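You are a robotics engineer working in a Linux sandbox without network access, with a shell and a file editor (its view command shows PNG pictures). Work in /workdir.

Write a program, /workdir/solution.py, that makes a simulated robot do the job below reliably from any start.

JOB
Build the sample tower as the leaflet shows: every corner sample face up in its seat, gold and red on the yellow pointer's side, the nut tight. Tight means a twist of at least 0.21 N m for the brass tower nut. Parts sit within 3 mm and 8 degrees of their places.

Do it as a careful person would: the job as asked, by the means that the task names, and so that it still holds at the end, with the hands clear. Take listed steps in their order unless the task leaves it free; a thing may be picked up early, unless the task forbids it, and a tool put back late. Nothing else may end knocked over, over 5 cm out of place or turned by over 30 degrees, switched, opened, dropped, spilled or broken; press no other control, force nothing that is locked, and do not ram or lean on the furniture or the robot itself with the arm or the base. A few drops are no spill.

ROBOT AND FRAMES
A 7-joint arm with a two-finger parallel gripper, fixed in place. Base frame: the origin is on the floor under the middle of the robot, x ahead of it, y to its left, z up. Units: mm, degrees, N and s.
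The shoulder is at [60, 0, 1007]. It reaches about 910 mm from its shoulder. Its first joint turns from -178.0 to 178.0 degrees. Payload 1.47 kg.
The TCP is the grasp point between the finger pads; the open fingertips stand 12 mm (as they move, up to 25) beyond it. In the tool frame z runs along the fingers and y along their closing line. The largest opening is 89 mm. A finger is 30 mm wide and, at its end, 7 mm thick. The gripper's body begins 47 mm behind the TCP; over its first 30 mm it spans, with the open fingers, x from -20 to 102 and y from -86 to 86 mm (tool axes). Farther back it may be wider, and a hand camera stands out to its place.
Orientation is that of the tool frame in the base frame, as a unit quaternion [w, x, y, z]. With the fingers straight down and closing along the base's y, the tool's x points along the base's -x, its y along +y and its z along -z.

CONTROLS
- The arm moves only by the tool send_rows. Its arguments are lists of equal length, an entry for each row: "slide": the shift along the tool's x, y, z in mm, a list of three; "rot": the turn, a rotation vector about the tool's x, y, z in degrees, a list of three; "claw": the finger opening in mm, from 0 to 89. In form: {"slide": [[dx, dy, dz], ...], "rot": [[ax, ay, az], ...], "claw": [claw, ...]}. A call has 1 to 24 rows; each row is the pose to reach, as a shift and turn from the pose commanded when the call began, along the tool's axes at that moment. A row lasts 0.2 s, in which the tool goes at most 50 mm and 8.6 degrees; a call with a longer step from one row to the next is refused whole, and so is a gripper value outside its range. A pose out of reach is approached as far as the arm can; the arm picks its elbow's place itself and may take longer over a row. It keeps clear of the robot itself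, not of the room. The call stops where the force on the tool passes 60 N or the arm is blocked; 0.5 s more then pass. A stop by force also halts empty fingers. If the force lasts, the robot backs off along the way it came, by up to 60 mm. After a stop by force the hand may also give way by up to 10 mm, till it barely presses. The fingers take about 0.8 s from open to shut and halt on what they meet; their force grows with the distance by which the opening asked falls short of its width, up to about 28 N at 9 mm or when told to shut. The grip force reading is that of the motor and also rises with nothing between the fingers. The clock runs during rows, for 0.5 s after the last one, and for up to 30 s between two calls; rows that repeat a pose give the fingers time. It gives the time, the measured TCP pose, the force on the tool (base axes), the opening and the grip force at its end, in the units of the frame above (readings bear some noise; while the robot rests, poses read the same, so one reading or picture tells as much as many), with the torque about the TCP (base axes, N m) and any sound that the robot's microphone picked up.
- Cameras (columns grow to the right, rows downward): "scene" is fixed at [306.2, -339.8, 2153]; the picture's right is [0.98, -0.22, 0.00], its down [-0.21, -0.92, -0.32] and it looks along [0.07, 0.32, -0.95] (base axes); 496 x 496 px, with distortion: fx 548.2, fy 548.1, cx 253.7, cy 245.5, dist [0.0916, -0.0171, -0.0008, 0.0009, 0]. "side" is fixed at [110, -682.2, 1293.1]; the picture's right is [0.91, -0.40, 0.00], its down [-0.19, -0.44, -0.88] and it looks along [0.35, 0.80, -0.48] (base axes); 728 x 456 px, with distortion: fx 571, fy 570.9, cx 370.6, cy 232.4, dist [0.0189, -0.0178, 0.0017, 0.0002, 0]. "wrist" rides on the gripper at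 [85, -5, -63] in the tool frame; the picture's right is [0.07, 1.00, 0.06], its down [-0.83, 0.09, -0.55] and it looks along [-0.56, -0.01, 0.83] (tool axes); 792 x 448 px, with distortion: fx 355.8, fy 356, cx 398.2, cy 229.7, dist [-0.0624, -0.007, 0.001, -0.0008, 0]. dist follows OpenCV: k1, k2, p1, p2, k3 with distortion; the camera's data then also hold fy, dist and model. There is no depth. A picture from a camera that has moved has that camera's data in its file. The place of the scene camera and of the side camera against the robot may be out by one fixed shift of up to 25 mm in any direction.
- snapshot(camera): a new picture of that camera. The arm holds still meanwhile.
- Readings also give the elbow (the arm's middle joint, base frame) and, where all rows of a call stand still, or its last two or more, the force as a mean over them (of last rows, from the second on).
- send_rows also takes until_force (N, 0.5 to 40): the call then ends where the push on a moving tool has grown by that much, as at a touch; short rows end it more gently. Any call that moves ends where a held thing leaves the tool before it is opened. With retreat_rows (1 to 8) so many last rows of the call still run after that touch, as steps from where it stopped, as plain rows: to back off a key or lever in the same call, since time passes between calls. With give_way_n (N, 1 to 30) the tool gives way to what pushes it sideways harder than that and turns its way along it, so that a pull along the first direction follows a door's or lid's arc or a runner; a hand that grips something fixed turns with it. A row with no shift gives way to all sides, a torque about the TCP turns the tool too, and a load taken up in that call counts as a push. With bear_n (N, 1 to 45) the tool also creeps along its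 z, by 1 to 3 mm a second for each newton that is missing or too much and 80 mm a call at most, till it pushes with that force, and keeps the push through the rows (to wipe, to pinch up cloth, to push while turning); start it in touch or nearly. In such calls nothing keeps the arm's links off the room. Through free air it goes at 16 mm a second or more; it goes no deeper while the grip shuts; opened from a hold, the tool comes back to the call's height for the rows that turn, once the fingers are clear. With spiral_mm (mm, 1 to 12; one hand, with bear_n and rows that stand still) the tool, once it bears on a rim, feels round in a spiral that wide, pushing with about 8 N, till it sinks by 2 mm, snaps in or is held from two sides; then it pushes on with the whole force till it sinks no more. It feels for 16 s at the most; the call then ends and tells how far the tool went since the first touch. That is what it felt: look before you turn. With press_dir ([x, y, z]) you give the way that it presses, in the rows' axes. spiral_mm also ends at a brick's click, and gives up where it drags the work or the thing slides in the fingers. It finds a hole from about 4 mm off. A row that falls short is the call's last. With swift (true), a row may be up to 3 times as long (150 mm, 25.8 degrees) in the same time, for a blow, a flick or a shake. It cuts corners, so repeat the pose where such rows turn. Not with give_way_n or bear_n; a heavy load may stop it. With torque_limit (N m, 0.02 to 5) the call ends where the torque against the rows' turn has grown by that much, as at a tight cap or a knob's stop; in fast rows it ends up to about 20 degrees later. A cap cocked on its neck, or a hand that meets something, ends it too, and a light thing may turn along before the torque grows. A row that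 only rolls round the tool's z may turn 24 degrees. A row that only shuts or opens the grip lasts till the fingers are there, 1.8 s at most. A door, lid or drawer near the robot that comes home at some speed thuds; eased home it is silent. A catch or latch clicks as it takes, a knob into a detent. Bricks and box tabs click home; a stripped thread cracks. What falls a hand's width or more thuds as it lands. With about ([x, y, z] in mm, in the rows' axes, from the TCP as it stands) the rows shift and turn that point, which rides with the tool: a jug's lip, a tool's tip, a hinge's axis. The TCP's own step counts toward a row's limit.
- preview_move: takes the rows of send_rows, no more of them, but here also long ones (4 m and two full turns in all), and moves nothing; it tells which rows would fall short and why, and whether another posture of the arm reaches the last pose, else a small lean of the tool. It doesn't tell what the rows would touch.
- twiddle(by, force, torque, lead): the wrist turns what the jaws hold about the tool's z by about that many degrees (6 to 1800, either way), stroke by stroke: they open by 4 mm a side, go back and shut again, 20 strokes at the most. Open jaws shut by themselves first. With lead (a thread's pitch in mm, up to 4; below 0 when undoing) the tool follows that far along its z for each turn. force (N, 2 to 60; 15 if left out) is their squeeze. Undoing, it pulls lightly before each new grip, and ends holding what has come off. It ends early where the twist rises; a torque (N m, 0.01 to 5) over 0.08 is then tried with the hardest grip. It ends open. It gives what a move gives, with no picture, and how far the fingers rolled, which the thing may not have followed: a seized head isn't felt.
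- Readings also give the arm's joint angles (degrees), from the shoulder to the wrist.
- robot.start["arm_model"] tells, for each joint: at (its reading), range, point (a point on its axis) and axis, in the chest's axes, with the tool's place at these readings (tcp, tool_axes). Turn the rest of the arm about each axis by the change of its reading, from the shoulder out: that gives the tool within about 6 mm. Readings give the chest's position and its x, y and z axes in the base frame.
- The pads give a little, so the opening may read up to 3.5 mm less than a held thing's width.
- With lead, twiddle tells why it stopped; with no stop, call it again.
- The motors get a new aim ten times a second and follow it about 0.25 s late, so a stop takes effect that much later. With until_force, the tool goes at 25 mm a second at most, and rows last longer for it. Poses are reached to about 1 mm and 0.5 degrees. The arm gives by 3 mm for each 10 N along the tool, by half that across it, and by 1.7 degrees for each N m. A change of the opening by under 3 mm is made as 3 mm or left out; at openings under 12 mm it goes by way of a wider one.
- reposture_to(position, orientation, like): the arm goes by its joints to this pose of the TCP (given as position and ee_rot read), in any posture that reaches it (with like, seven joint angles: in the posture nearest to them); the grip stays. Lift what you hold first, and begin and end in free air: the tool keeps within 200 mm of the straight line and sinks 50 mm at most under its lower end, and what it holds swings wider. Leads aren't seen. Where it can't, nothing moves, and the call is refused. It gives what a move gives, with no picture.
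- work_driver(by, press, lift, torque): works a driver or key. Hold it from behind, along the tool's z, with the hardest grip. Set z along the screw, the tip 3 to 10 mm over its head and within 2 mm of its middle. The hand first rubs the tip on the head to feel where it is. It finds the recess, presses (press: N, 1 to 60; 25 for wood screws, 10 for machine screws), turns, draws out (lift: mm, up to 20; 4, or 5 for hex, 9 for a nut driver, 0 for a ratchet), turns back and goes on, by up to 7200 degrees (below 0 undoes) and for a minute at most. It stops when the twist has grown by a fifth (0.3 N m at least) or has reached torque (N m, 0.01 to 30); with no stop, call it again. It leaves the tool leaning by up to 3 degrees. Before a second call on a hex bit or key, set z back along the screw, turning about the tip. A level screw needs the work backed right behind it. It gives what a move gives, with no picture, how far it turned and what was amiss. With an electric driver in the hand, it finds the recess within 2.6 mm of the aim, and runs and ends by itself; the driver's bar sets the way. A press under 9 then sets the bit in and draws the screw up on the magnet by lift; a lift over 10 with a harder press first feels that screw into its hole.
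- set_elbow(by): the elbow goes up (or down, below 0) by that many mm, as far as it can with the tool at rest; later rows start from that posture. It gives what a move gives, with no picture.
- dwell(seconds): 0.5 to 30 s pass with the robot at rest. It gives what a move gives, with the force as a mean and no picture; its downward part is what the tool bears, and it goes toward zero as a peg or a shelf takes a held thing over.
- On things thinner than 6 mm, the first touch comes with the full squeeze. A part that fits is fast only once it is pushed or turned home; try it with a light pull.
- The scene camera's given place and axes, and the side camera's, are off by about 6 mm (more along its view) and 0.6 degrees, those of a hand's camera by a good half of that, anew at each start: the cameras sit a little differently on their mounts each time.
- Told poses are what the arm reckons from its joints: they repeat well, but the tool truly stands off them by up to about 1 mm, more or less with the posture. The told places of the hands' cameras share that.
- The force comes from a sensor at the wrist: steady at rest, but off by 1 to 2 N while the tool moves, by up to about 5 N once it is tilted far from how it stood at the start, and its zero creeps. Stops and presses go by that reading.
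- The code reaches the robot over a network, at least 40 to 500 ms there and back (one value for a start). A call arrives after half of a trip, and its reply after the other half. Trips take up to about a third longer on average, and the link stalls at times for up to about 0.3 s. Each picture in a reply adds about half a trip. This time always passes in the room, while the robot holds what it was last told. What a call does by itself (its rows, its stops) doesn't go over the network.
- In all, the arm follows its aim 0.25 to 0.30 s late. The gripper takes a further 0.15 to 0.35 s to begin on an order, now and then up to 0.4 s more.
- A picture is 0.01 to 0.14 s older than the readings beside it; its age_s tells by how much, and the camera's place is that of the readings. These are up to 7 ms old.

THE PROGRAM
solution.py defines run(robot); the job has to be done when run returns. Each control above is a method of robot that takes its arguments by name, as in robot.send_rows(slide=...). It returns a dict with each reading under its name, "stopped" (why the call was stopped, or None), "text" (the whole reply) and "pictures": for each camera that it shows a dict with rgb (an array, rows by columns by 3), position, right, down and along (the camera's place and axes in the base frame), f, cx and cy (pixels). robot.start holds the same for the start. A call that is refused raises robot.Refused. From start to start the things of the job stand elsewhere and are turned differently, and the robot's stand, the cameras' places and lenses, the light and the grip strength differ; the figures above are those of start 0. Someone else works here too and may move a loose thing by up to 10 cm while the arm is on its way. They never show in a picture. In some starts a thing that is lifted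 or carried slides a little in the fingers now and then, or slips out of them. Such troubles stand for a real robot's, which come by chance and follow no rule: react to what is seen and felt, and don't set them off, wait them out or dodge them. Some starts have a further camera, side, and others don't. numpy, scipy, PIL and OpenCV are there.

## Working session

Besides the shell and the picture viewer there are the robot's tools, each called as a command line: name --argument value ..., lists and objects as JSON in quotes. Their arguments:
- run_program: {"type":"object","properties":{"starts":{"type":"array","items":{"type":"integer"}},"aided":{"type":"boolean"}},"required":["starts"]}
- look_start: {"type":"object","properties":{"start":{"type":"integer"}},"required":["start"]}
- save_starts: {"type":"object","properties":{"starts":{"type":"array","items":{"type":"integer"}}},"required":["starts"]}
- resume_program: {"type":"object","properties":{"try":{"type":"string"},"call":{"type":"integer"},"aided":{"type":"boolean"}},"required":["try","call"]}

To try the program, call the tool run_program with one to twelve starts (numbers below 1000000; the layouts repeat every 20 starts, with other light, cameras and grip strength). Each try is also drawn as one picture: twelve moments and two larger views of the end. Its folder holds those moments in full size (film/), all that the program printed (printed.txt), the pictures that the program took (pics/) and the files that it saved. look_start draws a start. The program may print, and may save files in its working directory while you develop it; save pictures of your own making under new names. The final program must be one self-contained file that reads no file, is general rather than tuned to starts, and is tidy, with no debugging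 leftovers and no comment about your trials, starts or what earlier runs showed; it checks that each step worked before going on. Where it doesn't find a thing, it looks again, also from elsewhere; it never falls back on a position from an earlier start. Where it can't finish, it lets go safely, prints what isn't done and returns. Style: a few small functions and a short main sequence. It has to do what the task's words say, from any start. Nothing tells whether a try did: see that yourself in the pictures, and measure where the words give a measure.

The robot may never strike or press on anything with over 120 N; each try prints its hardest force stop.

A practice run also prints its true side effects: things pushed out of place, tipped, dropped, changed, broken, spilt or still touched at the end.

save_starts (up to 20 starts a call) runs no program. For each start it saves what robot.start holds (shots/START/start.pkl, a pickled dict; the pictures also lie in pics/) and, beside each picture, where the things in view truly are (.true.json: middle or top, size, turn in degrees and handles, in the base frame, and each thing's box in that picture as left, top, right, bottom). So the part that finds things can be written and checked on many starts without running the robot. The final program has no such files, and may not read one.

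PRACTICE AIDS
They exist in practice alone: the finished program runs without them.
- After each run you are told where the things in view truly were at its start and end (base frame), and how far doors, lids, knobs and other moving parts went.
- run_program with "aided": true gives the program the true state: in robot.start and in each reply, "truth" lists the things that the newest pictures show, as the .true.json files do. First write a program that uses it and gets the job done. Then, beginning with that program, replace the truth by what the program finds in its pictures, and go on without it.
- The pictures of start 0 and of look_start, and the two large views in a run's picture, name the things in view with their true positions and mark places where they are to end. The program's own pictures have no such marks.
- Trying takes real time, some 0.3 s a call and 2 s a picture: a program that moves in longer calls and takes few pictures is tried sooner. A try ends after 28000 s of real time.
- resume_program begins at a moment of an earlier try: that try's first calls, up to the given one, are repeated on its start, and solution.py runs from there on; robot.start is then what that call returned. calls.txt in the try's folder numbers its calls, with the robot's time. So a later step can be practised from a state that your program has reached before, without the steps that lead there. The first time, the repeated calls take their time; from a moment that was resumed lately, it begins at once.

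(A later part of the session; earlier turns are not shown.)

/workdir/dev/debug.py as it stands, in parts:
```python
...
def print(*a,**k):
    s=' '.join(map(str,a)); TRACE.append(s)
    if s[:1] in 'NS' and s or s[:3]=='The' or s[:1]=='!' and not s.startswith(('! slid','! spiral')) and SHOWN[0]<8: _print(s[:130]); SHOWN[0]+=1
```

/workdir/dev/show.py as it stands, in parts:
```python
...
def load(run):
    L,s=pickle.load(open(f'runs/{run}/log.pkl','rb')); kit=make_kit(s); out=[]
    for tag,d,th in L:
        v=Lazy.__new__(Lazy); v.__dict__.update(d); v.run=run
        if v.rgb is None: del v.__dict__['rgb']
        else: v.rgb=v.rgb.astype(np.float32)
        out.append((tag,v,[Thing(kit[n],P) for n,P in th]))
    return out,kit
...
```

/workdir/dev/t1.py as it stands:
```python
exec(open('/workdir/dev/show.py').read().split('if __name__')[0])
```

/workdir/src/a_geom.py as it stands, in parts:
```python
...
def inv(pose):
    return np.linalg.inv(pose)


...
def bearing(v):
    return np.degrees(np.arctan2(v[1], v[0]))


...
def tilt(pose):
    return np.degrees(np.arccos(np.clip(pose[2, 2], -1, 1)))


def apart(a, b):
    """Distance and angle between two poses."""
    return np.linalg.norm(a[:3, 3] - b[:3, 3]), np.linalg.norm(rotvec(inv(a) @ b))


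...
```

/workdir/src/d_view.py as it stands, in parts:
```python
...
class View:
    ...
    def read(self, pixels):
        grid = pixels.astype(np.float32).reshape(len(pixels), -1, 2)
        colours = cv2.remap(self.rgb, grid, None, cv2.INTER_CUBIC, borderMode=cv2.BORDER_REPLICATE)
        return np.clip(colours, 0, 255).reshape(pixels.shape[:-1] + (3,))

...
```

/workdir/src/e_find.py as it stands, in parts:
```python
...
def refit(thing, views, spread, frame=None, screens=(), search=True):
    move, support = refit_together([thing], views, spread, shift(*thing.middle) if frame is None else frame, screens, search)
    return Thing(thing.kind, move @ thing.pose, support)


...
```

run_program --starts '[2,3,6,7,8,9,10,11,12,13,18,19]'

```text
start 2: the program ran to its end; ended at 2475 s after 947 calls; force stops 0; side effects: none; picture: runs/022_start2/film.png
truly, at the start (base frame, mm): tower foot middle [545.0, 250.0, 847.0], turned -178.0 degrees; black sleeve middle [477.0, 682.0, 769.0], turned 6.0 degrees; large tier middle [655.0, 591.0, 769.0], turned 86.0 degrees; large gold corner sample middle [618.0, 32.0, 765.0], turned -47.0 degrees; large red corner sample middle [540.0, 49.0, 765.0], turned -29.0 degrees; large blue corner sample middle [445.0, 4.0, 765.0], turned 123.0 degrees; large white corner sample middle [686.0, 23.0, 765.0], turned -97.0 degrees; black sleeve middle [577.0, 486.0, 769.0], turned -50.0 degrees; medium tier middle [476.0, 428.0, 769.0], turned 89.0 degrees; medium gold corner sample middle [617.0, -66.0, 765.0], turned -77.0 degrees; medium red corner sample middle [456.0, -95.0, 765.0], turned 146.0 degrees; medium blue corner sample middle [676.0, -113.0, 765.0], turned 159.0 degrees; medium white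 corner sample middle [525.0, -109.0, 765.0], turned 121.0 degrees; black sleeve middle [474.0, 524.0, 769.0], turned 28.0 degrees; small tier middle [683.0, 428.0, 769.0], turned -176.0 degrees; small gold corner sample middle [463.0, -212.0, 764.0], turned 149.0 degrees
truly, at the end (base frame, mm): tower foot middle [545.0, 250.0, 847.0], turned -178.0 degrees; black sleeve middle [545.0, 236.0, 777.0], turned 8.0 degrees; large tier middle [545.0, 235.0, 801.0], turned 2.0 degrees; large gold corner sample middle [589.0, 283.0, 804.0], turned -178.0 degrees; large red corner sample middle [497.0, 279.0, 804.0], turned -88.0 degrees; large blue corner sample middle [501.0, 188.0, 804.0], turned 2.0 degrees; large white corner sample middle [593.0, 191.0, 804.0], turned 92.0 degrees; black sleeve middle [545.0, 236.0, 873.0], turned -79.0 degrees; medium tier middle [545.0, 235.0, 849.0], turned 2.0 degrees; medium gold corner sample middle [580.0, 273.0, 852.0], turned -178.0 degrees; medium red corner sample middle [506.0, 271.0, 852.0], turned -88.0 degrees; medium blue corner sample middle [509.0, 196.0, 852.0], turned 2.0 degrees; medium white corner sample middle [583.0, 199.0, 852.0], turned 92.0 degrees; black sleeve middle [544.0, 235.0, 825.0], turned -2.0 degrees; small tier middle [545.0, 235.0, 897.0], turned 90.0 degrees; small gold corner sample middle [574.0, 264.0, 899.0], turned 179.0 degrees
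! 172.80 sleeve : the fingers met something beside the sleeve [576. 488. 820.] 34.40 @56
! regrasp large tier 0.00 0.00 [582.2 593.8 757.6] @94
! 340.00 large tier : the large tier slipped out [545. 224. 844.] 10.00 @120
! 500.50 large red sample : the arm did not get where it should (stopped in row 1: the held thing  [519.  60. 820.] 16.40 @191
! 930.60 medium red sample : the arm did not get where it should (stopped in row 20: the held thing [533. 153. 945.] 2.80 @366
! not there medium red sample [518.9 131.2 763.1] @388
! overview for medium red sample @388
! 1090.60 medium red sample : the arm did not get where it should (None) [ 491.  260. 1016.] 20.40 @423
The tower is built and the nut is tight.
wall 2214 cpu 243

start 3: the program ran to its end; ended at 1255 s after 537 calls; force stops 0; side effects: none; picture: runs/022_start3/film.png
truly, at the start (base frame, mm): tower foot middle [522.0, 67.0, 838.0], turned 65.0 degrees; black sleeve middle [530.0, 496.0, 765.0], turned 94.0 degrees; large tier middle [707.0, 397.0, 765.0], turned -43.0 degrees; large gold corner sample middle [456.0, -112.0, 762.0], turned -54.0 degrees; large red corner sample middle [640.0, -169.0, 760.0], turned 28.0 degrees; large blue corner sample middle [526.0, -124.0, 762.0], turned -53.0 degrees; large white corner sample middle [348.0, -85.0, 762.0], turned 109.0 degrees; black sleeve middle [468.0, 431.0, 765.0], turned 177.0 degrees; medium tier middle [471.0, 270.0, 765.0], turned 169.0 degrees; medium gold corner sample middle [341.0, -229.0, 762.0], turned -40.0 degrees; medium red corner sample middle [470.0, -267.0, 762.0], turned 129.0 degrees; medium blue corner sample middle [428.0, -236.0, 762.0], turned -55.0 degrees; medium white corner sample middle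 [552.0, -306.0, 762.0], turned -131.0 degrees; black sleeve middle [434.0, 391.0, 765.0], turned -81.0 degrees; small tier middle [609.0, 252.0, 765.0], turned 78.0 degrees; small gold corner sample middle [260.0, -331.0, 758.0], turned 78.0 degrees
truly, at the end (base frame, mm): tower foot middle [521.0, 62.0, 838.0], turned 48.0 degrees; black sleeve middle [510.0, 70.0, 773.0], turned 39.0 degrees; large tier middle [511.0, 71.0, 795.0], turned -42.0 degrees; large gold corner sample middle [514.0, 10.0, 798.0], turned 48.0 degrees; large red corner sample middle [571.0, 74.0, 798.0], turned 139.0 degrees; large blue corner sample middle [507.0, 132.0, 798.0], turned -131.0 degrees; large white corner sample middle [450.0, 67.0, 798.0], turned -42.0 degrees; black sleeve middle [510.0, 71.0, 818.0], turned 120.0 degrees; medium tier middle [511.0, 71.0, 840.0], turned 134.0 degrees; medium gold corner sample middle [510.0, 22.0, 842.0], turned 45.0 degrees; medium red corner sample middle [559.0, 70.0, 842.0], turned 135.0 degrees; medium blue corner sample middle [511.0, 120.0, 842.0], turned -135.0 degrees; medium white corner sample middle [462.0, 71.0, 842.0], turned -46.0 degrees; black sleeve middle [510.0, 71.0, 863.0], turned -125.0 degrees; small tier middle [510.0, 71.0, 885.0], turned -42.0 degrees; small gold corner sample middle [512.0, 32.0, 887.0], turned 47.0 degrees
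Not done: tightening the nut
wall 1366 cpu 100

start 6: the program ran to its end; ended at 1243 s after 549 calls; force stops 0; side effects: none; picture: runs/022_start6/film.png
truly, at the start (base frame, mm): tower foot middle [629.0, 26.0, 829.0], turned 76.0 degrees; black sleeve middle [496.0, 499.0, 753.0], turned -136.0 degrees; large tier middle [688.0, 388.0, 753.0], turned 84.0 degrees; large gold corner sample middle [591.0, -117.0, 750.0], turned 10.0 degrees; large red corner sample middle [633.0, -189.0, 750.0], turned 58.0 degrees; large blue corner sample middle [496.0, -130.0, 750.0], turned 126.0 degrees; large white corner sample middle [445.0, -75.0, 750.0], turned -56.0 degrees; black sleeve middle [481.0, 467.0, 753.0], turned 135.0 degrees; medium tier middle [500.0, 260.0, 753.0], turned 85.0 degrees; medium gold corner sample middle [549.0, -259.0, 750.0], turned -66.0 degrees; medium red corner sample middle [621.0, -294.0, 750.0], turned -78.0 degrees; medium blue corner sample middle [373.0, -171.0, 750.0], turned 73.0 degrees; medium white corner sample middle [478.0, -222.0, 750.0], turned -101.0 degrees; black sleeve middle [559.0, 355.0, 753.0], turned 5.0 degrees; small tier middle [698.0, 226.0, 753.0], turned 85.0 degrees; small gold corner sample middle [579.0, -362.0, 749.0], turned -135.0 degrees
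truly, at the end (base frame, mm): tower foot middle [629.0, 27.0, 829.0], turned 76.0 degrees; black sleeve middle [616.0, 30.0, 808.0], turned -163.0 degrees; large tier middle [615.0, 31.0, 785.0], turned 77.0 degrees; large gold corner sample middle [647.0, -22.0, 788.0], turned 77.0 degrees; large red corner sample middle [668.0, 64.0, 788.0], turned 167.0 degrees; large blue corner sample middle [582.0, 84.0, 788.0], turned -103.0 degrees; large white corner sample middle [561.0, -3.0, 788.0], turned -14.0 degrees; black sleeve middle [615.0, 31.0, 854.0], turned 90.0 degrees; medium tier middle [615.0, 31.0, 831.0], turned 74.0 degrees; medium gold corner sample middle [639.0, -14.0, 833.0], turned 74.0 degrees; medium red corner sample middle [659.0, 55.0, 833.0], turned 164.0 degrees; medium blue corner sample middle [590.0, 75.0, 834.0], turned -106.0 degrees; medium white corner sample middle [570.0, 6.0, 833.0], turned -16.0 degrees; black sleeve middle [615.0, 31.0, 762.0], turned -25.0 degrees; small tier middle [615.0, 31.0, 877.0], turned -15.0 degrees; small gold corner sample middle [636.0, -4.0, 879.0], turned 75.0 degrees
The tower is built and the nut is tight.
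wall 1256 cpu 85

start 7: the program ran to its end; ended at 1507 s after 567 calls; force stops 0; side effects: none; picture: runs/022_start7/film.png
truly, at the start (base frame, mm): tower foot middle [385.0, 195.0, 835.0], turned -91.0 degrees; black sleeve middle [184.0, 596.0, 753.0], turned -171.0 degrees; large tier middle [403.0, 551.0, 762.0], turned 104.0 degrees; large gold corner sample middle [509.0, 52.0, 760.0], turned 133.0 degrees; large red corner sample middle [439.0, 39.0, 760.0], turned 142.0 degrees; large blue corner sample middle [314.0, 28.0, 760.0], turned 155.0 degrees; large white corner sample middle [377.0, 13.0, 760.0], turned 111.0 degrees; black sleeve middle [213.0, 512.0, 762.0], turned -157.0 degrees; medium tier middle [280.0, 344.0, 762.0], turned 108.0 degrees; medium gold corner sample middle [399.0, -85.0, 759.0], turned 128.0 degrees; medium red corner sample middle [355.0, -86.0, 759.0], turned -51.0 degrees; medium blue corner sample middle [477.0, -53.0, 759.0], turned -38.0 degrees; medium white corner sample middle [555.0, -42.0, 759.0], turned -46.0 degrees; black sleeve middle [211.0, 453.0, 762.0], turned 95.0 degrees; small tier middle [477.0, 401.0, 762.0], turned 107.0 degrees; small gold corner sample middle [293.0, -227.0, 752.0], turned 26.0 degrees
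truly, at the end (base frame, mm): tower foot middle [386.0, 193.0, 835.0], turned -91.0 degrees; black sleeve middle [400.0, 193.0, 815.0], turned -157.0 degrees; large tier middle [399.0, 192.0, 792.0], turned 180.0 degrees; large gold corner sample middle [357.0, 235.0, 795.0], turned -92.0 degrees; large red corner sample middle [357.0, 150.0, 795.0], turned 0.0 degrees; large blue corner sample middle [442.0, 150.0, 795.0], turned 89.0 degrees; large white corner sample middle [443.0, 235.0, 795.0], turned 179.0 degrees; black sleeve middle [399.0, 193.0, 859.0], turned 159.0 degrees; medium tier middle [399.0, 192.0, 837.0], turned 92.0 degrees; medium gold corner sample middle [363.0, 225.0, 839.0], turned -88.0 degrees; medium red corner sample middle [366.0, 157.0, 839.0], turned 2.0 degrees; medium blue corner sample middle [435.0, 159.0, 839.0], turned 92.0 degrees; medium white corner sample middle [433.0, 228.0, 839.0], turned -178.0 degrees; black sleeve middle [399.0, 193.0, 770.0], turned 67.0 degrees; small tier middle [399.0, 192.0, 881.0], turned 89.0 degrees; small gold corner sample middle [372.0, 219.0, 883.0], turned -90.0 degrees
! 786.20 medium gold sample : the medium gold sample is no longer where it was [409. -99. 816.] 68.00 @321
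! not there medium gold sample [398.2 -85.3 757.6] @334
The tower is built and the nut is tight.
wall 1481 cpu 88

start 8: the program ran to its end; ended at 2786 s after 1197 calls; force stops 0; side effects: none; picture: runs/022_start8/film.png
truly, at the start (base frame, mm): tower foot middle [588.0, 164.0, 833.0], turned -119.0 degrees; black sleeve middle [491.0, 570.0, 755.0], turned 87.0 degrees; large tier middle [691.0, 507.0, 755.0], turned 89.0 degrees; large gold corner sample middle [425.0, -7.0, 753.0], turned 126.0 degrees; large red corner sample middle [736.0, -19.0, 750.0], turned 11.0 degrees; large blue corner sample middle [616.0, -32.0, 753.0], turned 163.0 degrees; large white corner sample middle [538.0, -33.0, 753.0], turned -37.0 degrees; black sleeve middle [511.0, 449.0, 755.0], turned -64.0 degrees; medium tier middle [521.0, 353.0, 755.0], turned 0.0 degrees; medium gold corner sample middle [645.0, -206.0, 752.0], turned -138.0 degrees; medium red corner sample middle [487.0, -128.0, 752.0], turned 128.0 degrees; medium blue corner sample middle [582.0, -134.0, 752.0], turned -12.0 degrees; medium white corner sample middle [421.0, -131.0, 752.0], turned 96.0 degrees; black sleeve middle [510.0, 518.0, 755.0], turned -5.0 degrees; small tier middle [713.0, 341.0, 755.0], turned 95.0 degrees; small gold corner sample middle [382.0, -246.0, 752.0], turned 72.0 degrees
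truly, at the end (base frame, mm): tower foot middle [589.0, 164.0, 833.0], turned -119.0 degrees; black sleeve middle [602.0, 158.0, 764.0], turned 39.0 degrees; large tier middle [601.0, 157.0, 788.0], turned 60.0 degrees; large gold corner sample middle [584.0, 218.0, 791.0], turned -121.0 degrees; large red corner sample middle [539.0, 140.0, 791.0], turned -30.0 degrees; large blue corner sample middle [618.0, 95.0, 791.0], turned 61.0 degrees; large white corner sample middle [663.0, 173.0, 791.0], turned 152.0 degrees; black sleeve middle [602.0, 157.0, 811.0], turned -94.0 degrees; medium tier middle [602.0, 157.0, 835.0], turned -26.0 degrees; medium gold corner sample middle [585.0, 206.0, 838.0], turned -116.0 degrees; medium red corner sample middle [553.0, 139.0, 838.0], turned -26.0 degrees; medium blue corner sample middle [618.0, 108.0, 838.0], turned 64.0 degrees; medium white corner sample middle [650.0, 173.0, 838.0], turned 154.0 degrees; black sleeve middle [602.0, 157.0, 859.0], turned -47.0 degrees; small tier middle [601.0, 157.0, 882.0], turned 64.0 degrees; small gold corner sample middle [599.0, 77.0, 748.0], turned 169.0 degrees
! not in place @412
! overview for small white sample @417
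! not there small white sample [ 482.3 -478.4  757.9] @442
! 999.30 small blue sample : the small blue sample is no longer where it was [ 541. -279.  814.] 57.50 @476
! not there small blue sample [ 544.3 -265.3  752. ] @489
! 1126.80 small gold sample : the arm did not get where it should (stopped in row 24: the held thing [577.   4. 886.] 32.70 @546
! weak small gold sample at [604.1  75.3 761.7] tilt 180.00 0.66 @573
! overview for small gold sample @573
Stopped: the small gold sample could not be put in its place
Not done: small gold sample, header, nut, tightening the nut
wall 2365 cpu 497

start 9: the program ran to its end; ended at 1564 s after 606 calls; force stops 0; side effects: none; picture: runs/022_start9/film.png
truly, at the start (base frame, mm): tower foot middle [484.0, 231.0, 841.0], turned 8.0 degrees; black sleeve middle [199.0, 609.0, 767.0], turned 70.0 degrees; large tier middle [394.0, 589.0, 767.0], turned 102.0 degrees; large gold corner sample middle [512.0, 66.0, 763.0], turned -50.0 degrees; large red corner sample middle [581.0, 110.0, 763.0], turned -157.0 degrees; large blue corner sample middle [432.0, 52.0, 763.0], turned -40.0 degrees; large white corner sample middle [343.0, 12.0, 763.0], turned 134.0 degrees; black sleeve middle [184.0, 560.0, 767.0], turned 163.0 degrees; medium tier middle [220.0, 385.0, 767.0], turned -70.0 degrees; medium gold corner sample middle [364.0, -99.0, 763.0], turned 74.0 degrees; medium red corner sample middle [439.0, -105.0, 763.0], turned 110.0 degrees; medium blue corner sample middle [542.0, -90.0, 763.0], turned -54.0 degrees; medium white corner sample middle [608.0, -26.0, 763.0], turned -32.0 degrees; black sleeve middle [210.0, 486.0, 767.0], turned -123.0 degrees; small tier middle [459.0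, 431.0, 767.0], turned 105.0 degrees; small gold corner sample middle [544.0, -164.0, 762.0], turned 32.0 degrees
truly, at the end (base frame, mm): tower foot middle [484.0, 229.0, 841.0], turned 3.0 degrees; black sleeve middle [484.0, 242.0, 820.0], turned 11.0 degrees; large tier middle [484.0, 243.0, 797.0], turned 92.0 degrees; large gold corner sample middle [441.0, 197.0, 800.0], turned 2.0 degrees; large red corner sample middle [529.0, 201.0, 800.0], turned 92.0 degrees; large blue corner sample middle [526.0, 288.0, 800.0], turned -178.0 degrees; large white corner sample middle [439.0, 285.0, 800.0], turned -87.0 degrees; black sleeve middle [483.0, 243.0, 774.0], turned 107.0 degrees; medium tier middle [484.0, 243.0, 843.0], turned -86.0 degrees; medium gold corner sample middle [451.0, 205.0, 845.0], turned 4.0 degrees; medium red corner sample middle [522.0, 210.0, 845.0], turned 94.0 degrees; medium blue corner sample middle [517.0, 280.0, 845.0], turned -177.0 degrees; medium white corner sample middle [446.0, 276.0, 845.0], turned -86.0 degrees; black sleeve middle [484.0, 243.0, 866.0], turned -175.0 degrees; small tier middle [483.0, 243.0, 889.0], turned 93.0 degrees; small gold corner sample middle [457.0, 214.0, 891.0], turned 3.0 degrees
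! not in place @193
! 572.80 sleeve : the sleeve is no longer where it was [207. 492. 824.] 38.40 @233
The tower is built and the nut is tight.
wall 1604 cpu 129

start 10: the program ran to its end; ended at 1687 s after 700 calls; force stops 0; side effects: none; picture: runs/022_start10/film.png
truly, at the start (base frame, mm): tower foot middle [519.0, 73.0, 843.0], turned -114.0 degrees; black sleeve middle [448.0, 493.0, 766.0], turned -131.0 degrees; large tier middle [665.0, 379.0, 766.0], turned 85.0 degrees; large gold corner sample middle [437.0, -100.0, 763.0], turned -46.0 degrees; large red corner sample middle [350.0, -68.0, 763.0], turned 60.0 degrees; large blue corner sample middle [507.0, -114.0, 763.0], turned -39.0 degrees; large white corner sample middle [587.0, -112.0, 763.0], turned -35.0 degrees; black sleeve middle [457.0, 431.0, 766.0], turned -19.0 degrees; medium tier middle [436.0, 282.0, 766.0], turned 159.0 degrees; medium gold corner sample middle [566.0, -228.0, 762.0], turned 159.0 degrees; medium red corner sample middle [326.0, -172.0, 762.0], turned 147.0 degrees; medium blue corner sample middle [397.0, -219.0, 762.0], turned 104.0 degrees; medium white corner sample middle [486.0, -213.0, 762.0], turned 100.0 degrees; black sleeve middle [454.0, 380.0, 766.0], turned -100.0 degrees; small tier middle [588.0, 227.0, 766.0], turned 3.0 degrees; small gold corner sample middle [318.0, -319.0, 762.0], turned -2.0 degrees
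truly, at the end (base frame, mm): tower foot middle [517.0, 74.0, 843.0], turned -114.0 degrees; black sleeve middle [530.0, 67.0, 774.0], turned 175.0 degrees; large tier middle [531.0, 67.0, 798.0], turned 66.0 degrees; large gold corner sample middle [508.0, 127.0, 801.0], turned -115.0 degrees; large red corner sample middle [471.0, 45.0, 801.0], turned -25.0 degrees; large blue corner sample middle [553.0, 8.0, 801.0], turned 66.0 degrees; large white corner sample middle [591.0, 89.0, 801.0], turned 156.0 degrees; black sleeve middle [531.0, 68.0, 821.0], turned -59.0 degrees; medium tier middle [531.0, 67.0, 845.0], turned 155.0 degrees; medium gold corner sample middle [513.0, 115.0, 847.0], turned -115.0 degrees; medium red corner sample middle [482.0, 49.0, 847.0], turned -24.0 degrees; medium blue corner sample middle [548.0, 19.0, 847.0], turned 66.0 degrees; medium white corner sample middle [579.0, 85.0, 847.0], turned 155.0 degrees; black sleeve middle [530.0, 67.0, 868.0], turned -137.0 degrees; small tier middle [531.0, 68.0, 892.0], turned -24.0 degrees; small gold corner sample middle [516.0, 105.0, 894.0], turned -113.0 degrees
! 715.90 medium red sample : the arm did not get where it should (stopped in row 8: the held thing  [ 365. -137.  819.] 26.40 @302
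! regrasp medium gold sample 6.47 0.00 [ 534.2 -221.9  754.2] @345
! 815.20 medium gold sample : the medium gold sample is no longer where it was [ 578. -249.  820.] 25.30 @348
! regrasp medium gold sample 9.82 0.00 [ 510.2 -221.9  754.2] @363
! 1211.60 small gold sample : the arm did not get where it should (stopped in row 22: the held thing [497. -90. 845.] 5.90 @529
! 1284.50 small gold sample : the small gold sample does not go into its seat [519. 113. 922.] 43.10 @567
! 1353.80 small gold sample : the small gold sample does not go into its seat [518. 114. 921.] 43.10 @605
The tower is built and the nut is tight.
wall 1638 cpu 107

start 11: the program ran to its end; ended at 1288 s after 553 calls; force stops 0; side effects: none; picture: runs/022_start11/film.png
truly, at the start (base frame, mm): tower foot middle [596.0, 203.0, 823.0], turned -103.0 degrees; black sleeve middle [397.0, 604.0, 741.0], turned 160.0 degrees; large tier middle [664.0, 530.0, 751.0], turned 71.0 degrees; large gold corner sample middle [521.0, 46.0, 747.0], turned 137.0 degrees; large red corner sample middle [707.0, 52.0, 747.0], turned 176.0 degrees; large blue corner sample middle [632.0, 26.0, 747.0], turned -16.0 degrees; large white corner sample middle [433.0, 29.0, 747.0], turned 151.0 degrees; black sleeve middle [582.0, 447.0, 751.0], turned 6.0 degrees; medium tier middle [462.0, 439.0, 751.0], turned -21.0 degrees; medium gold corner sample middle [596.0, -98.0, 747.0], turned 10.0 degrees; medium red corner sample middle [682.0, -126.0, 747.0], turned 99.0 degrees; medium blue corner sample middle [494.0, -67.0, 747.0], turned 143.0 degrees; medium white corner sample middle [436.0, -87.0, 747.0], turned 80.0 degrees; black sleeve middle [452.0, 580.0, 751.0], turned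 3.0 degrees; small tier middle [643.0, 372.0, 751.0], turned -18.0 degrees; small gold corner sample middle [422.0, -197.0, 746.0], turned -93.0 degrees
truly, at the end (base frame, mm): tower foot middle [596.0, 202.0, 823.0], turned -103.0 degrees; black sleeve middle [609.0, 199.0, 848.0], turned 123.0 degrees; large tier middle [609.0, 199.0, 781.0], turned 77.0 degrees; large gold corner sample middle [578.0, 250.0, 783.0], turned -104.0 degrees; large red corner sample middle [559.0, 167.0, 783.0], turned -13.0 degrees; large blue corner sample middle [642.0, 147.0, 783.0], turned 77.0 degrees; large white corner sample middle [661.0, 230.0, 783.0], turned 167.0 degrees; black sleeve middle [609.0, 200.0, 803.0], turned -7.0 degrees; medium tier middle [609.0, 199.0, 825.0], turned -12.0 degrees; medium gold corner sample middle [583.0, 240.0, 828.0], turned -101.0 degrees; medium red corner sample middle [568.0, 172.0, 828.0], turned -12.0 degrees; medium blue corner sample middle [636.0, 158.0, 828.0], turned 78.0 degrees; medium white corner sample middle [650.0, 225.0, 828.0], turned 167.0 degrees; black sleeve middle [609.0, 199.0, 758.0], turned -39.0 degrees; small tier middle [609.0, 199.0, 870.0], turned -13.0 degrees; small gold corner sample middle [589.0, 231.0, 872.0], turned -103.0 degrees
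! 731.20 sleeve : the sleeve is no longer where it was [391. 604. 802.] 37.50 @341
! not there sleeve [398.  603.3 741.1] @354
The tower is built and the nut is tight.
wall 1340 cpu 110

start 12: the program ran to its end; ended at 1304 s after 575 calls; force stops 0; side effects: none; picture: runs/022_start12/film.png
truly, at the start (base frame, mm): tower foot middle [530.0, 19.0, 840.0], turned -74.0 degrees; black sleeve middle [382.0, 452.0, 761.0], turned 5.0 degrees; large tier middle [614.0, 373.0, 761.0], turned 75.0 degrees; large gold corner sample middle [453.0, -148.0, 759.0], turned 98.0 degrees; large red corner sample middle [556.0, -167.0, 759.0], turned -10.0 degrees; large blue corner sample middle [333.0, -117.0, 759.0], turned 104.0 degrees; large white corner sample middle [401.0, -130.0, 759.0], turned 109.0 degrees; black sleeve middle [402.0, 427.0, 761.0], turned 112.0 degrees; medium tier middle [412.0, 235.0, 761.0], turned 89.0 degrees; medium gold corner sample middle [466.0, -256.0, 758.0], turned -52.0 degrees; medium red corner sample middle [324.0, -186.0, 758.0], turned 61.0 degrees; medium blue corner sample middle [387.0, -252.0, 758.0], turned -66.0 degrees; medium white corner sample middle [525.0, -304.0, 758.0], turned -37.0 degrees; black sleeve middle [371.0, 388.0, 761.0], turned -105.0 degrees; small tier middle [603.0, 198.0, 761.0], turned 67.0 degrees; small gold corner sample middle [493.0, -384.0, 758.0], turned -67.0 degrees
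truly, at the end (base frame, mm): tower foot middle [532.0, 17.0, 840.0], turned -78.0 degrees; black sleeve middle [546.0, 21.0, 818.0], turned -57.0 degrees; large tier middle [547.0, 20.0, 794.0], turned 103.0 degrees; large gold corner sample middle [492.0, 54.0, 797.0], turned -77.0 degrees; large red corner sample middle [512.0, -35.0, 797.0], turned 12.0 degrees; large blue corner sample middle [601.0, -14.0, 797.0], turned 103.0 degrees; large white corner sample middle [581.0, 74.0, 797.0], turned -167.0 degrees; black sleeve middle [547.0, 20.0, 865.0], turned 65.0 degrees; medium tier middle [546.0, 20.0, 842.0], turned 13.0 degrees; medium gold corner sample middle [502.0, 48.0, 844.0], turned -76.0 degrees; medium red corner sample middle [518.0, -19.0, 847.0], turned 15.0 degrees; medium blue corner sample middle [591.0, -7.0, 844.0], turned 103.0 degrees; medium white corner sample middle [573.0, 64.0, 844.0], turned -167.0 degrees; black sleeve middle [546.0, 21.0, 770.0], turned -153.0 degrees; small tier middle [546.0, 20.0, 889.0], turned 15.0 degrees; small gold corner sample middle [511.0, 41.0, 891.0], turned -75.0 degrees
! 327.40 large red sample : the large red sample is no longer where it was [ 531. -164.  810.] 85.60 @151
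The tower is built and the nut is tight.
wall 1485 cpu 126

start 13: the program ran to its end; ended at 1422 s after 540 calls; force stops 0; side effects: none; picture: runs/022_start13/film.png
truly, at the start (base frame, mm): tower foot middle [465.0, 246.0, 828.0], turned -75.0 degrees; black sleeve middle [182.0, 603.0, 752.0], turned 145.0 degrees; large tier middle [455.0, 606.0, 752.0], turned 113.0 degrees; large gold corner sample middle [498.0, 107.0, 749.0], turned -52.0 degrees; large red corner sample middle [651.0, 108.0, 749.0], turned -179.0 degrees; large blue corner sample middle [576.0, 107.0, 749.0], turned -20.0 degrees; large white corner sample middle [405.0, 70.0, 749.0], turned 111.0 degrees; black sleeve middle [200.0, 553.0, 752.0], turned -4.0 degrees; medium tier middle [316.0, 393.0, 752.0], turned -151.0 degrees; medium gold corner sample middle [433.0, -72.0, 749.0], turned -90.0 degrees; medium red corner sample middle [664.0, -6.0, 749.0], turned -73.0 degrees; medium blue corner sample middle [512.0, -12.0, 749.0], turned -36.0 degrees; medium white corner sample middle [593.0, -47.0, 749.0], turned -75.0 degrees; black sleeve middle [231.0, 515.0, 752.0], turned -161.0 degrees; small tier middle [481.0, 428.0, 752.0], turned -90.0 degrees; small gold corner sample middle [381.0, -135.0, 748.0], turned -50.0 degrees
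truly, at the end (base frame, mm): tower foot middle [465.0, 246.0, 828.0], turned -75.0 degrees; black sleeve middle [478.0, 250.0, 760.0], turned 71.0 degrees; large tier middle [479.0, 250.0, 783.0], turned 104.0 degrees; large gold corner sample middle [425.0, 282.0, 786.0], turned -75.0 degrees; large red corner sample middle [447.0, 196.0, 786.0], turned 14.0 degrees; large blue corner sample middle [533.0, 218.0, 786.0], turned 105.0 degrees; large white corner sample middle [511.0, 304.0, 786.0], turned -166.0 degrees; black sleeve middle [479.0, 250.0, 853.0], turned -53.0 degrees; medium tier middle [479.0, 250.0, 830.0], turned -169.0 degrees; medium gold corner sample middle [436.0, 278.0, 832.0], turned -78.0 degrees; medium red corner sample middle [450.0, 207.0, 832.0], turned 12.0 degrees; medium blue corner sample middle [521.0, 222.0, 832.0], turned 101.0 degrees; medium white corner sample middle [507.0, 292.0, 832.0], turned -169.0 degrees; black sleeve middle [479.0, 250.0, 807.0], turned 169.0 degrees; small tier middle [479.0, 250.0, 876.0], turned -165.0 degrees; small gold corner sample middle [444.0, 270.0, 878.0], turned -75.0 degrees
The tower is built and the nut is tight.
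wall 1423 cpu 96

start 18: the program ran to its end; ended at 1207 s after 532 calls; force stops 0; side effects: none; picture: runs/022_start18/film.png
truly, at the start (base frame, mm): tower foot middle [448.0, 163.0, 837.0], turned 72.0 degrees; black sleeve middle [178.0, 507.0, 762.0], turned -143.0 degrees; large tier middle [412.0, 551.0, 762.0], turned 77.0 degrees; large gold corner sample middle [403.0, -9.0, 759.0], turned -43.0 degrees; large red corner sample middle [566.0, -76.0, 759.0], turned 82.0 degrees; large blue corner sample middle [298.0, -68.0, 759.0], turned 150.0 degrees; large white corner sample middle [479.0, -34.0, 759.0], turned -88.0 degrees; black sleeve middle [295.0, 441.0, 762.0], turned -143.0 degrees; medium tier middle [267.0, 322.0, 762.0], turned 100.0 degrees; medium gold corner sample middle [576.0, -192.0, 758.0], turned -102.0 degrees; medium red corner sample middle [485.0, -115.0, 758.0], turned 118.0 degrees; medium blue corner sample middle [401.0, -143.0, 758.0], turned 131.0 degrees; medium white corner sample middle [352.0, -149.0, 758.0], turned -37.0 degrees; black sleeve middle [247.0, 415.0, 762.0], turned -66.0 degrees; small tier middle [466.0, 352.0, 762.0], turned 12.0 degrees; small gold corner sample middle [413.0, -279.0, 758.0], turned 131.0 degrees
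truly, at the end (base frame, mm): tower foot middle [447.0, 163.0, 837.0], turned 72.0 degrees; black sleeve middle [433.0, 167.0, 770.0], turned 175.0 degrees; large tier middle [434.0, 167.0, 793.0], turned -18.0 degrees; large gold corner sample middle [463.0, 111.0, 795.0], turned 72.0 degrees; large red corner sample middle [489.0, 194.0, 795.0], turned 162.0 degrees; large blue corner sample middle [406.0, 222.0, 796.0], turned -108.0 degrees; large white corner sample middle [379.0, 139.0, 796.0], turned -17.0 degrees; black sleeve middle [434.0, 167.0, 816.0], turned -175.0 degrees; medium tier middle [434.0, 167.0, 839.0], turned 69.0 degrees; medium gold corner sample middle [455.0, 122.0, 841.0], turned 69.0 degrees; medium red corner sample middle [480.0, 188.0, 841.0], turned 159.0 degrees; medium blue corner sample middle [414.0, 212.0, 841.0], turned -111.0 degrees; medium white corner sample middle [388.0, 147.0, 841.0], turned -21.0 degrees; black sleeve middle [434.0, 167.0, 862.0], turned -100.0 degrees; small tier middle [434.0, 167.0, 884.0], turned -21.0 degrees; small gold corner sample middle [413.0, -279.0, 758.0], turned 131.0 degrees
! overview for small white sample @381
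! 883.00 small white sample : the arm did not get where it should (stopped in row 24: the held thing [433.  58. 939.] 30.80 @413
! not there small white sample [256.1 252.2 772.6] @434
! overview for small white sample @434
! 997.90 small white sample : there is no way to take the small white sample [353.  70. 873.] 88.30 @461
! 1041.10 small white sample : there is no way to take the small white sample [363.  56. 872.] 88.30 @477
! 1088.50 small white sample : there is no way to take the small white sample [352.  69. 872.] 88.30 @492
! 1131.30 small white sample : there is no way to take the small white sample [363.  56. 872.] 88.30 @507
Stopped: the small white sample could not be put in its place
Not done: small white sample, small blue sample, small red sample, small gold sample, header, nut, tightening the nut
wall 1060 cpu 157

start 19: the program ran to its end; ended at 1437 s after 583 calls; force stops 0; side effects: none; picture: runs/022_start19/film.png
truly, at the start (base frame, mm): tower foot middle [549.0, 231.0, 828.0], turned -67.0 degrees; black sleeve middle [293.0, 659.0, 752.0], turned 167.0 degrees; large tier middle [533.0, 606.0, 752.0], turned -177.0 degrees; large gold corner sample middle [439.0, 30.0, 749.0], turned -40.0 degrees; large red corner sample middle [710.0, 72.0, 746.0], turned 17.0 degrees; large blue corner sample middle [579.0, 67.0, 749.0], turned 20.0 degrees; large white corner sample middle [493.0, 31.0, 749.0], turned 153.0 degrees; black sleeve middle [294.0, 478.0, 752.0], turned 25.0 degrees; medium tier middle [436.0, 418.0, 752.0], turned 7.0 degrees; medium gold corner sample middle [447.0, -84.0, 748.0], turned -69.0 degrees; medium red corner sample middle [661.0, -13.0, 748.0], turned 32.0 degrees; medium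 blue corner sample middle [504.0, -62.0, 748.0], turned 162.0 degrees; medium white corner sample middle [578.0, -70.0, 748.0], turned 148.0 degrees; black sleeve middle [302.0, 429.0, 752.0], turned 11.0 degrees; small tier middle [572.0, 431.0, 752.0], turned 95.0 degrees; small gold corner sample middle [607.0, -135.0, 748.0], turned 117.0 degrees
truly, at the end (base frame, mm): tower foot middle [549.0, 231.0, 828.0], turned -67.0 degrees; black sleeve middle [561.0, 236.0, 760.0], turned 115.0 degrees; large tier middle [562.0, 236.0, 783.0], turned 113.0 degrees; large gold corner sample middle [504.0, 260.0, 786.0], turned -68.0 degrees; large red corner sample middle [538.0, 178.0, 786.0], turned 23.0 degrees; large blue corner sample middle [620.0, 212.0, 786.0], turned 113.0 degrees; large white corner sample middle [586.0, 294.0, 786.0], turned -158.0 degrees; black sleeve middle [562.0, 236.0, 853.0], turned -43.0 degrees; medium tier middle [562.0, 236.0, 830.0], turned 23.0 degrees; medium gold corner sample middle [516.0, 255.0, 832.0], turned -66.0 degrees; medium red corner sample middle [544.0, 189.0, 832.0], turned 24.0 degrees; medium blue corner sample middle [609.0, 217.0, 832.0], turned 112.0 degrees; medium white corner sample middle [581.0, 283.0, 832.0], turned -156.0 degrees; black sleeve middle [562.0, 236.0, 806.0], turned -26.0 degrees; small tier middle [562.0, 236.0, 876.0], turned 20.0 degrees; small gold corner sample middle [526.0, 252.0, 878.0], turned -69.0 degrees
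! 586.10 medium blue sample : the medium blue sample is no longer where it was [522. -67. 805.] 69.90 @268
! not there medium blue sample [504.5 -61.5 748.3] @283
The tower is built and the nut is tight.
wall 1481 cpu 82
```

```bash
cd /workdir; for r in runs/022_*; do echo $r $(grep 'tier on foot' $r/trace.txt | sed 's/\].*//' | awk '{v=$NF; v=(v+405)%90-45; printf "%.1f ", v}'); done; grep -h 'twiddle\|tighten\|turned' runs/022_start3/trace.txt | cut -c1-130; grep -A16 '^medium red sample at' runs/022_start12/trace.txt | cut -c1-130
```

```text
runs/022_start10 0.1 0.1 0.2 0.1 0.0 0.0 0.0 -0.2 -0.1 0.1 -0.2 -0.2 -0.3 -0.2 -0.2 -0.6 -0.5
runs/022_start11 -0.3 -0.4 -0.2 -0.2 -0.1 -0.2 0.0 -0.1 -0.4 -0.3 -0.2 0.2
runs/022_start12 -0.1 0.0 0.1 -0.2 0.0 -0.2 -0.3 -0.3 -0.1 -0.1 -0.4 -0.5 -0.6
runs/022_start13 0.1 0.1 0.2 0.3 0.0 0.1 0.1 0.1 0.1 0.2 0.2 -0.1
runs/022_start18 -0.1 -0.1 -0.2 -0.5 0.0 0.1 0.0 0.0 0.0 0.2 0.2 0.2 0.2 0.1
runs/022_start19 0.0 0.0 -0.1 -0.1 0.0 0.0 0.2 -0.2 0.1 -0.3 -0.3 -0.2 -0.3
runs/022_start2 -0.1 -0.2 -0.1 -0.2 -0.4 0.4 0.2 0.2 0.0 0.2 0.2 0.3 -0.3 0.0 -0.1 0.0 0.0 0.1 -0.5
runs/022_start3 0.0 0.1 0.0 -0.3 0.2 0.5 0.5 0.7 -0.1 0.2 0.1 0.1
runs/022_start6 0.2 0.3 0.4 0.7 0.1 -0.1 -0.1 0.8 0.0 0.2 0.1 0.2
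runs/022_start7 -0.1 0.0 -0.3 0.1 0.5 0.5 0.4 0.3 0.2 0.2 0.2 0.0 0.3
runs/022_start8 -0.3 -0.4 -0.3 -0.1 -0.1 -0.1 -0.3 -0.2 -0.4 -0.3 -0.4 -0.4 -0.5 -0.5 -0.5 -0.5 -0.6 -0.4 -0.2
runs/022_start9 -0.1 0.1 0.2 0.2 0.0 0.0 0.0 -0.1 0.1 0.0 -0.3 -0.3 -0.2
  twiddle 1090.00 None [513.5  72.  955.8] [1.  0.1 0.2] @515
  twiddle 900.00 None [513.2  72.8 953.2] [0.9 0.2 0.2] @516
  twiddle 463.00 the twist at the wrist rose to the torque asked for [512.7  73.3 952. ] [1.  0.3 0.2] @517
  twiddle 1.00 the twist at the wrist rose to the torque asked for [512.6  73.4 952. ] [1.  0.2 0.2] @518
  tighten 0.30 4.50 None [ 0.4 -0.1 -0.6  0.2 -0.1 19.1] [1.  0.6 4. ] 0.20 29.40 @522
  turned 2.15 0.77 @525
  tighten 0.33 5.36 None [-0.1 -1.5  0.4  0.4  0.4 19.5] [0.8 0.2 4.6] 0.22 29.40 @529
  turned 16.80 0.74 @532
Not done: tightening the nut
medium red sample at [ 323.  -186.2  749.1] tilt 0.00 0.90 @316
  plan 1.01 57.58 inf @316
  pre [-0.   0.3 -0.2  0.   0.  -0.2] 0.92 room 30.00 #121 @319
  down None [-0.5  0.6 -0.1 -0.5  0.1  0.5] [ 30.  -9. -72. 158. -20.  26. -85.] @320
  route [  0   0   0   0   0   0   0   0  45  75  75 180 180] 0.00 5 @322
  inhand [ 0.4  0.3  0.9 -0.   0.4 -0.1] 0.87 57.60 #122 @325
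  tier [ 0.1 -0.3 -0.3 -0.  -0.8  0.1] 0.81 #123 @325
  lower False [ 0.7 -0.1  8.7 -0.1  0.2 -0. ] [-0.5  0.2 -0.5] @326
  inhand [ 0.2 -0.   0.   0.1  0.3 -0.2] 0.83 57.60 #124 @327
  tier [-0.  -0.1 -0.1  0.1 -0.7  0.1] 0.77 #125 @327
  lower False [-0.2 -0.2 -0.2  0.1 -0.1 -0.1] [-0.4  0.4  0.2] @328
  tower [ 0.2  0.1 -0.2  0.   0.  -0.1] 0.83 0.81 #127 @335
  tier on foot [ 0.1 -0.2 89.8 -0.2 -0.3 89.7] colour 0.67 0.70 @335
  CHECK [-0.3  0.2 -0.6  0.2 -0.   0.2] 0.93 0.50 #128 @335
 inspect [ 466.  -256.5  757.1] 9 / 9 #130 @340
medium gold sample at [ 466.  -256.7  749.4] tilt 0.00 0.78 @340
  plan 0.35 57.58 inf @340
```

```bash
cd /workdir && for r in runs/022_*; do echo $r | cut -c15-; grep -h 'tighten\|turned' $r/trace.txt | sed 's/stopped in row \([0-9]*\).*amo[u]*/T\1/; s/ *tighten//; s/ @.*//; s/  */ /g' | paste - - ; done | grep -v '^3$' | cut -c1-120
```

```text
10
 0.30 4.50 T13 [ 0. -0.3 0. 0. 0. 19. ] [-0.8 0.9 0.2] -0.07 31.20	 turned 0.48 0.78
 0.33 4.69 T6 [ 0.2 -0.4 0.1 0. -0.1 3.2] [-1.1 0.8 0.4] -0.32 31.20	 turned 0.84 0.68
11
 0.30 4.50 T13 [ 0.3 -0.2 0.2 0.2 -0.2 16.8] [-0.2 0.7 1.3] 0.00 29.70	 turned 0.26 0.67
 0.33 4.60 T6 [ 0.1 -0. -0.3 0.3 0.2 3.5] [ 0.1 -0.2 1. ] -0.12 29.70	 turned 0.43 0.65
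12
 0.30 4.50 None [ 1.4 2.4 -0.7 -0.1 0.6 19.7] [-1.6 -4. 3.3] 0.15 31.60	 turned 4.50 0.71
 0.33 6.30 None [ 1.6 1.1 0.7 0.3 0.3 19.5] [-4.2 -1.2 5.9] 0.34 31.20	 turned 4.80 0.74
 0.30 6.42 T6 [-0.1 -0.2 0.3 0.1 -0.3 2.1] [-0.4 0.7 -0.4] -0.23 31.60	 turned 5.11 0.77
 0.30 6.54 T6 [ 0.4 -0.3 0.1 -0.1 0.4 0.7] [-0.2 0.7 -0.8] -0.21 31.20	 turned 5.43 0.74
13
 0.30 4.50 T13 [-0.2 0.1 -0.2 -0. -0.1 18.3] [-0.8 0.8 1.2] -0.18 30.30	 turned 0.41 0.79
 0.33 4.66 T7 [0.1 0.1 0.1 0. 0.1 6.7] [-0.4 1.3 1. ] -0.27 30.30	 turned 0.52 0.84
18
Not done: small white sample, small blue sample, small red sample, small gold sample, header, nut,ing the nut	
19
 0.30 4.50 None [ 0.7 0.7 1. -0.1 0.2 19.6] [ 0.7 -1.6 3.5] 0.12 30.40	 turned 0.40 0.79
 0.33 4.66 None [ 0.3 0.5 -0. -0.1 0.2 19.5] [ 0.9 -1.4 3.7] 0.23 30.80	 turned 0.49 0.77
 0.30 4.69 T9 [-0. 0.4 0.7 -0. 0.2 10.2] [ 0.1 -0.8 1. ] -0.09 30.00	 turned 0.74 0.76
 0.30 4.79 None [ 1.1 0.4 2. -0. 0.2 20. ] [ 0.3 -2.7 3.2] 0.07 30.80	 turned 0.94 0.82
 0.28 4.88 T9 [ 1.1 0.5 1.1 -0.3 0.4 9.2] [-0.1 -0.3 0.8] -0.13 30.40	 turned 1.15 0.76
2
 0.30 4.50 T11 [ 0.6 0.2 -0.1 -0.1 -0.1 12.8] [0.6 0. 0.5] -0.14 31.60	 turned 0.37 0.65
 0.33 4.65 T6 [-0.3 0.6 -0.3 0.1 0.2 3.2] [ 0.5 -0.2 0.8] -0.17 31.60	 turned 0.43 0.56
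 0.30 4.50 None [ 0.4 -0.1 -0.6 0.2 -0.1 19.1] [1. 0.6 4. ] 0.20 29.40	 turned 2.15 0.77
 0.33 5.36 None [-0.1 -1.5 0.4 0.4 0.4 19.5] [0.8 0.2 4.6] 0.22 29.40	 turned 16.80 0.74
Not done:ing the nut	
6
 0.30 4.50 None [-0.9 0. 0.3 -0.1 0.3 19.4] [-2.1 0.2 4.5] 0.22 30.40	 turned 0.31 0.64
 0.33 4.62 T13 [ 0.6 0.2 0.6 -0. 0.4 15.3] [ 0.6 -0.1 0.6] -0.07 30.40	 turned 0.67 0.68
 0.30 4.77 T6 [ 0.2 0.2 0.3 -0.1 -0.1 0.6] [-0.3 -0.5 0.9] 0.02 30.40	 turned 0.86 0.68
7
 0.30 4.50 None [-0.3 0.1 -0.2 0. 0.1 19.5] [-2.6 -2.5 3.6] 0.26 29.10	 turned 0.77 0.65
 0.33 4.81 T6 [ 0.6 0. -0.3 0. 0.1 4.6] [ 0.3 -0.1 0.2] -0.09 29.10	 turned 0.81 0.76
 0.30 4.82 T6 [ 0.3 0.3 -0.6 -0.1 -0.1 0.9] [ 0.6 -0.3 0.2] -0.22 29.10	 turned 0.83 0.77
8
Not done: small gold sample, header, nut,ing the nut	
9
 0.30 4.50 None [ 0.7 1.1 -0.1 -0.1 0.5 19.5] [ 0.5 -1. 5.3] 0.29 30.30	 turned 2.16 0.68
 0.33 5.37 None [ 0.8 1.1 1.4 -0. -0. 19.4] [ 1.2 -1.4 5.2] 0.27 30.00	 turned 3.32 0.78
 0.30 5.83 None [ 0.3 1.3 1.6 -0.2 0.3 19.8] [ 0.9 -2.4 5.2] 0.07 30.00	 turned 3.63 0.76
 0.30 5.95 T8 [ 1. 0.5 0.5 -0.2 0.2 6.8] [0.7 0.5 0.1] -0.12 30.00	 turned 3.96 0.69
 0.28 6.09 T13 [-0.1 -0.4 1.3 -0.1 0.2 16.1] [0.9 0.5 0.2] -0.11 29.70	 turned 4.62 0.71
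```

```bash
cd /workdir && cat > dev/t10.py <<'E'
exec(open('/workdir/dev/t1.py').read())
for run in sys.argv[1:]:
  L,kit=load(run); tower=[]; print(run)
  for k,(tag,v,th) in enumerate(L):
    if tag=='tower': foot=th[0]
    if tag=='check':
        t=th[0]; views=[L[k-2][1],L[k-1][1]]; tower=[x for x in tower if not(x.kind is t.kind and apart(x.pose,t.pose)[0]<15)]+[t]
        if len(tower)>11:
            med=[x for x in tower if x.kind.size=='medium']; out=[]
            for x in med[1:]:
                r=refit(x,views,(1.2,1.2,1.5,3,3,2),screens=[foot]+[y for y in tower if y is not x]); d=inv(x.pose)@r.pose
                out.append('%s z%+.1f t%.0f y%+.1f (%.2f)'%(x.kind.colour[0],d[2,3],tilt(d),bearing(d[:2,0]),r.score))
            print(' ',k,t.kind.name[:11].ljust(11),*out,sep=' | ')
E
python3 dev/t10.py 022_start12 > /tmp/a.txt & python3 dev/t10.py 022_start13; wait; cat /tmp/a.txt
```

```text
022_start13
  | 131 | medium gold | w z+0.2 t1 y-2.9 (0.92) | b z+0.1 t2 y-2.1 (0.94) | r z-0.2 t0 y-2.3 (0.96) | g z-0.1 t0 y-0.1 (0.83)
  | 139 | sleeve      | w z+0.2 t1 y-2.8 (0.95) | b z+0.5 t1 y-2.3 (0.92) | r z+0.1 t0 y-2.3 (0.97) | g z-0.0 t1 y-0.2 (0.94)
  | 148 | small tier  | w z+0.0 t1 y-2.8 (0.93) | b z+0.6 t1 y-2.3 (0.90) | r z+0.5 t3 y-1.4 (0.81) | g z-1.2 t1 y-0.7 (0.57)
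  | 158 | small white | w z+0.2 t0 y-2.8 (0.95) | b z+0.6 t1 y-2.1 (0.73) | r z+0.4 t1 y-1.5 (0.87) | g z+0.8 t1 y-0.0 (0.98)
  | 168 | small blue  | w z-0.8 t3 y-2.9 (0.94) | b z+0.4 t2 y-0.1 (0.55) | r z+0.5 t1 y-0.8 (0.80) | g z-0.2 t1 y-1.3 (0.65)
  | 178 | small red s | w z+2.7 t3 y-2.3 (0.91) | b z+1.0 t2 y-2.1 (0.68) | r z+0.6 t0 y-1.6 (0.76) | g z+0.9 t2 y+0.1 (0.98)
  | 190 | small gold  | w z+1.1 t1 y+1.0 (0.63) | b z-0.0 t1 y-2.2 (0.82) | r z+0.6 t1 y-2.2 (0.85) | g z-0.2 t1 y-0.2 (0.68)
  | 198 | header      | w z+0.1 t1 y-2.3 (0.90) | b z+0.6 t1 y-2.2 (0.75) | r z+0.5 t3 y-1.5 (0.91) | g z-1.0 t1 y-1.0 (0.75)
  | 206 | nut         | w z+0.1 t0 y-3.3 (0.91) | b z+0.2 t1 y-2.2 (0.83) | r z+0.8 t3 y-2.2 (0.87) | g z+1.2 t1 y-0.2 (0.87)
022_start12
  | 138 | medium gold | w z+0.4 t0 y+1.8 (0.89) | b z+0.6 t0 y+1.5 (0.93) | r z+0.4 t1 y+1.9 (0.87) | g z-1.1 t1 y+0.8 (0.77)
  | 146 | sleeve      | w z-0.4 t1 y+1.9 (0.97) | b z+0.1 t0 y+1.5 (0.90) | r z+0.3 t0 y+2.1 (0.94) | g z-1.3 t4 y+2.5 (0.63)
  | 155 | small tier  | w z+0.2 t1 y+2.1 (0.98) | b z+0.4 t1 y+1.3 (0.87) | r z-0.8 t2 y+1.2 (0.84) | g z-0.7 t2 y-0.6 (0.89)
  | 165 | small white | w z+0.4 t1 y+2.0 (0.99) | b z+0.6 t1 y+1.5 (0.85) | r z-0.9 t2 y+1.3 (0.88) | g z-0.7 t2 y-0.4 (0.99)
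  | 175 | small blue  | w z-0.2 t1 y+1.9 (0.95) | b z+0.2 t1 y+1.3 (0.90) | r z-0.8 t2 y+1.4 (0.90) | g z-0.7 t2 y-0.4 (0.99)
  | 185 | small red s | w z-0.6 t1 y+1.7 (0.90) | b z-0.7 t2 y+2.5 (0.80) | r z+0.3 t1 y+1.3 (0.77) | g z+0.3 t1 y+1.6 (0.62)
  | 195 | small gold  | w z-0.6 t1 y+1.5 (0.96) | b z-0.6 t2 y+2.1 (0.80) | r z-0.3 t1 y+0.8 (0.90) | g z+1.0 t1 y+1.1 (0.87)
  | 203 | header      | w z+0.1 t1 y+1.5 (0.98) | b z+0.6 t1 y+1.0 (0.94) | r z-0.7 t1 y+1.3 (0.81) | g z-0.6 t2 y-0.5 (0.98)
  | 211 | nut         | w z+0.2 t2 y-3.0 (0.89) | b z+0.1 t0 y-2.5 (0.83) | r z-0.3 t1 y-2.4 (0.61) | g z-0.5 t1 y-2.2 (0.69)
```

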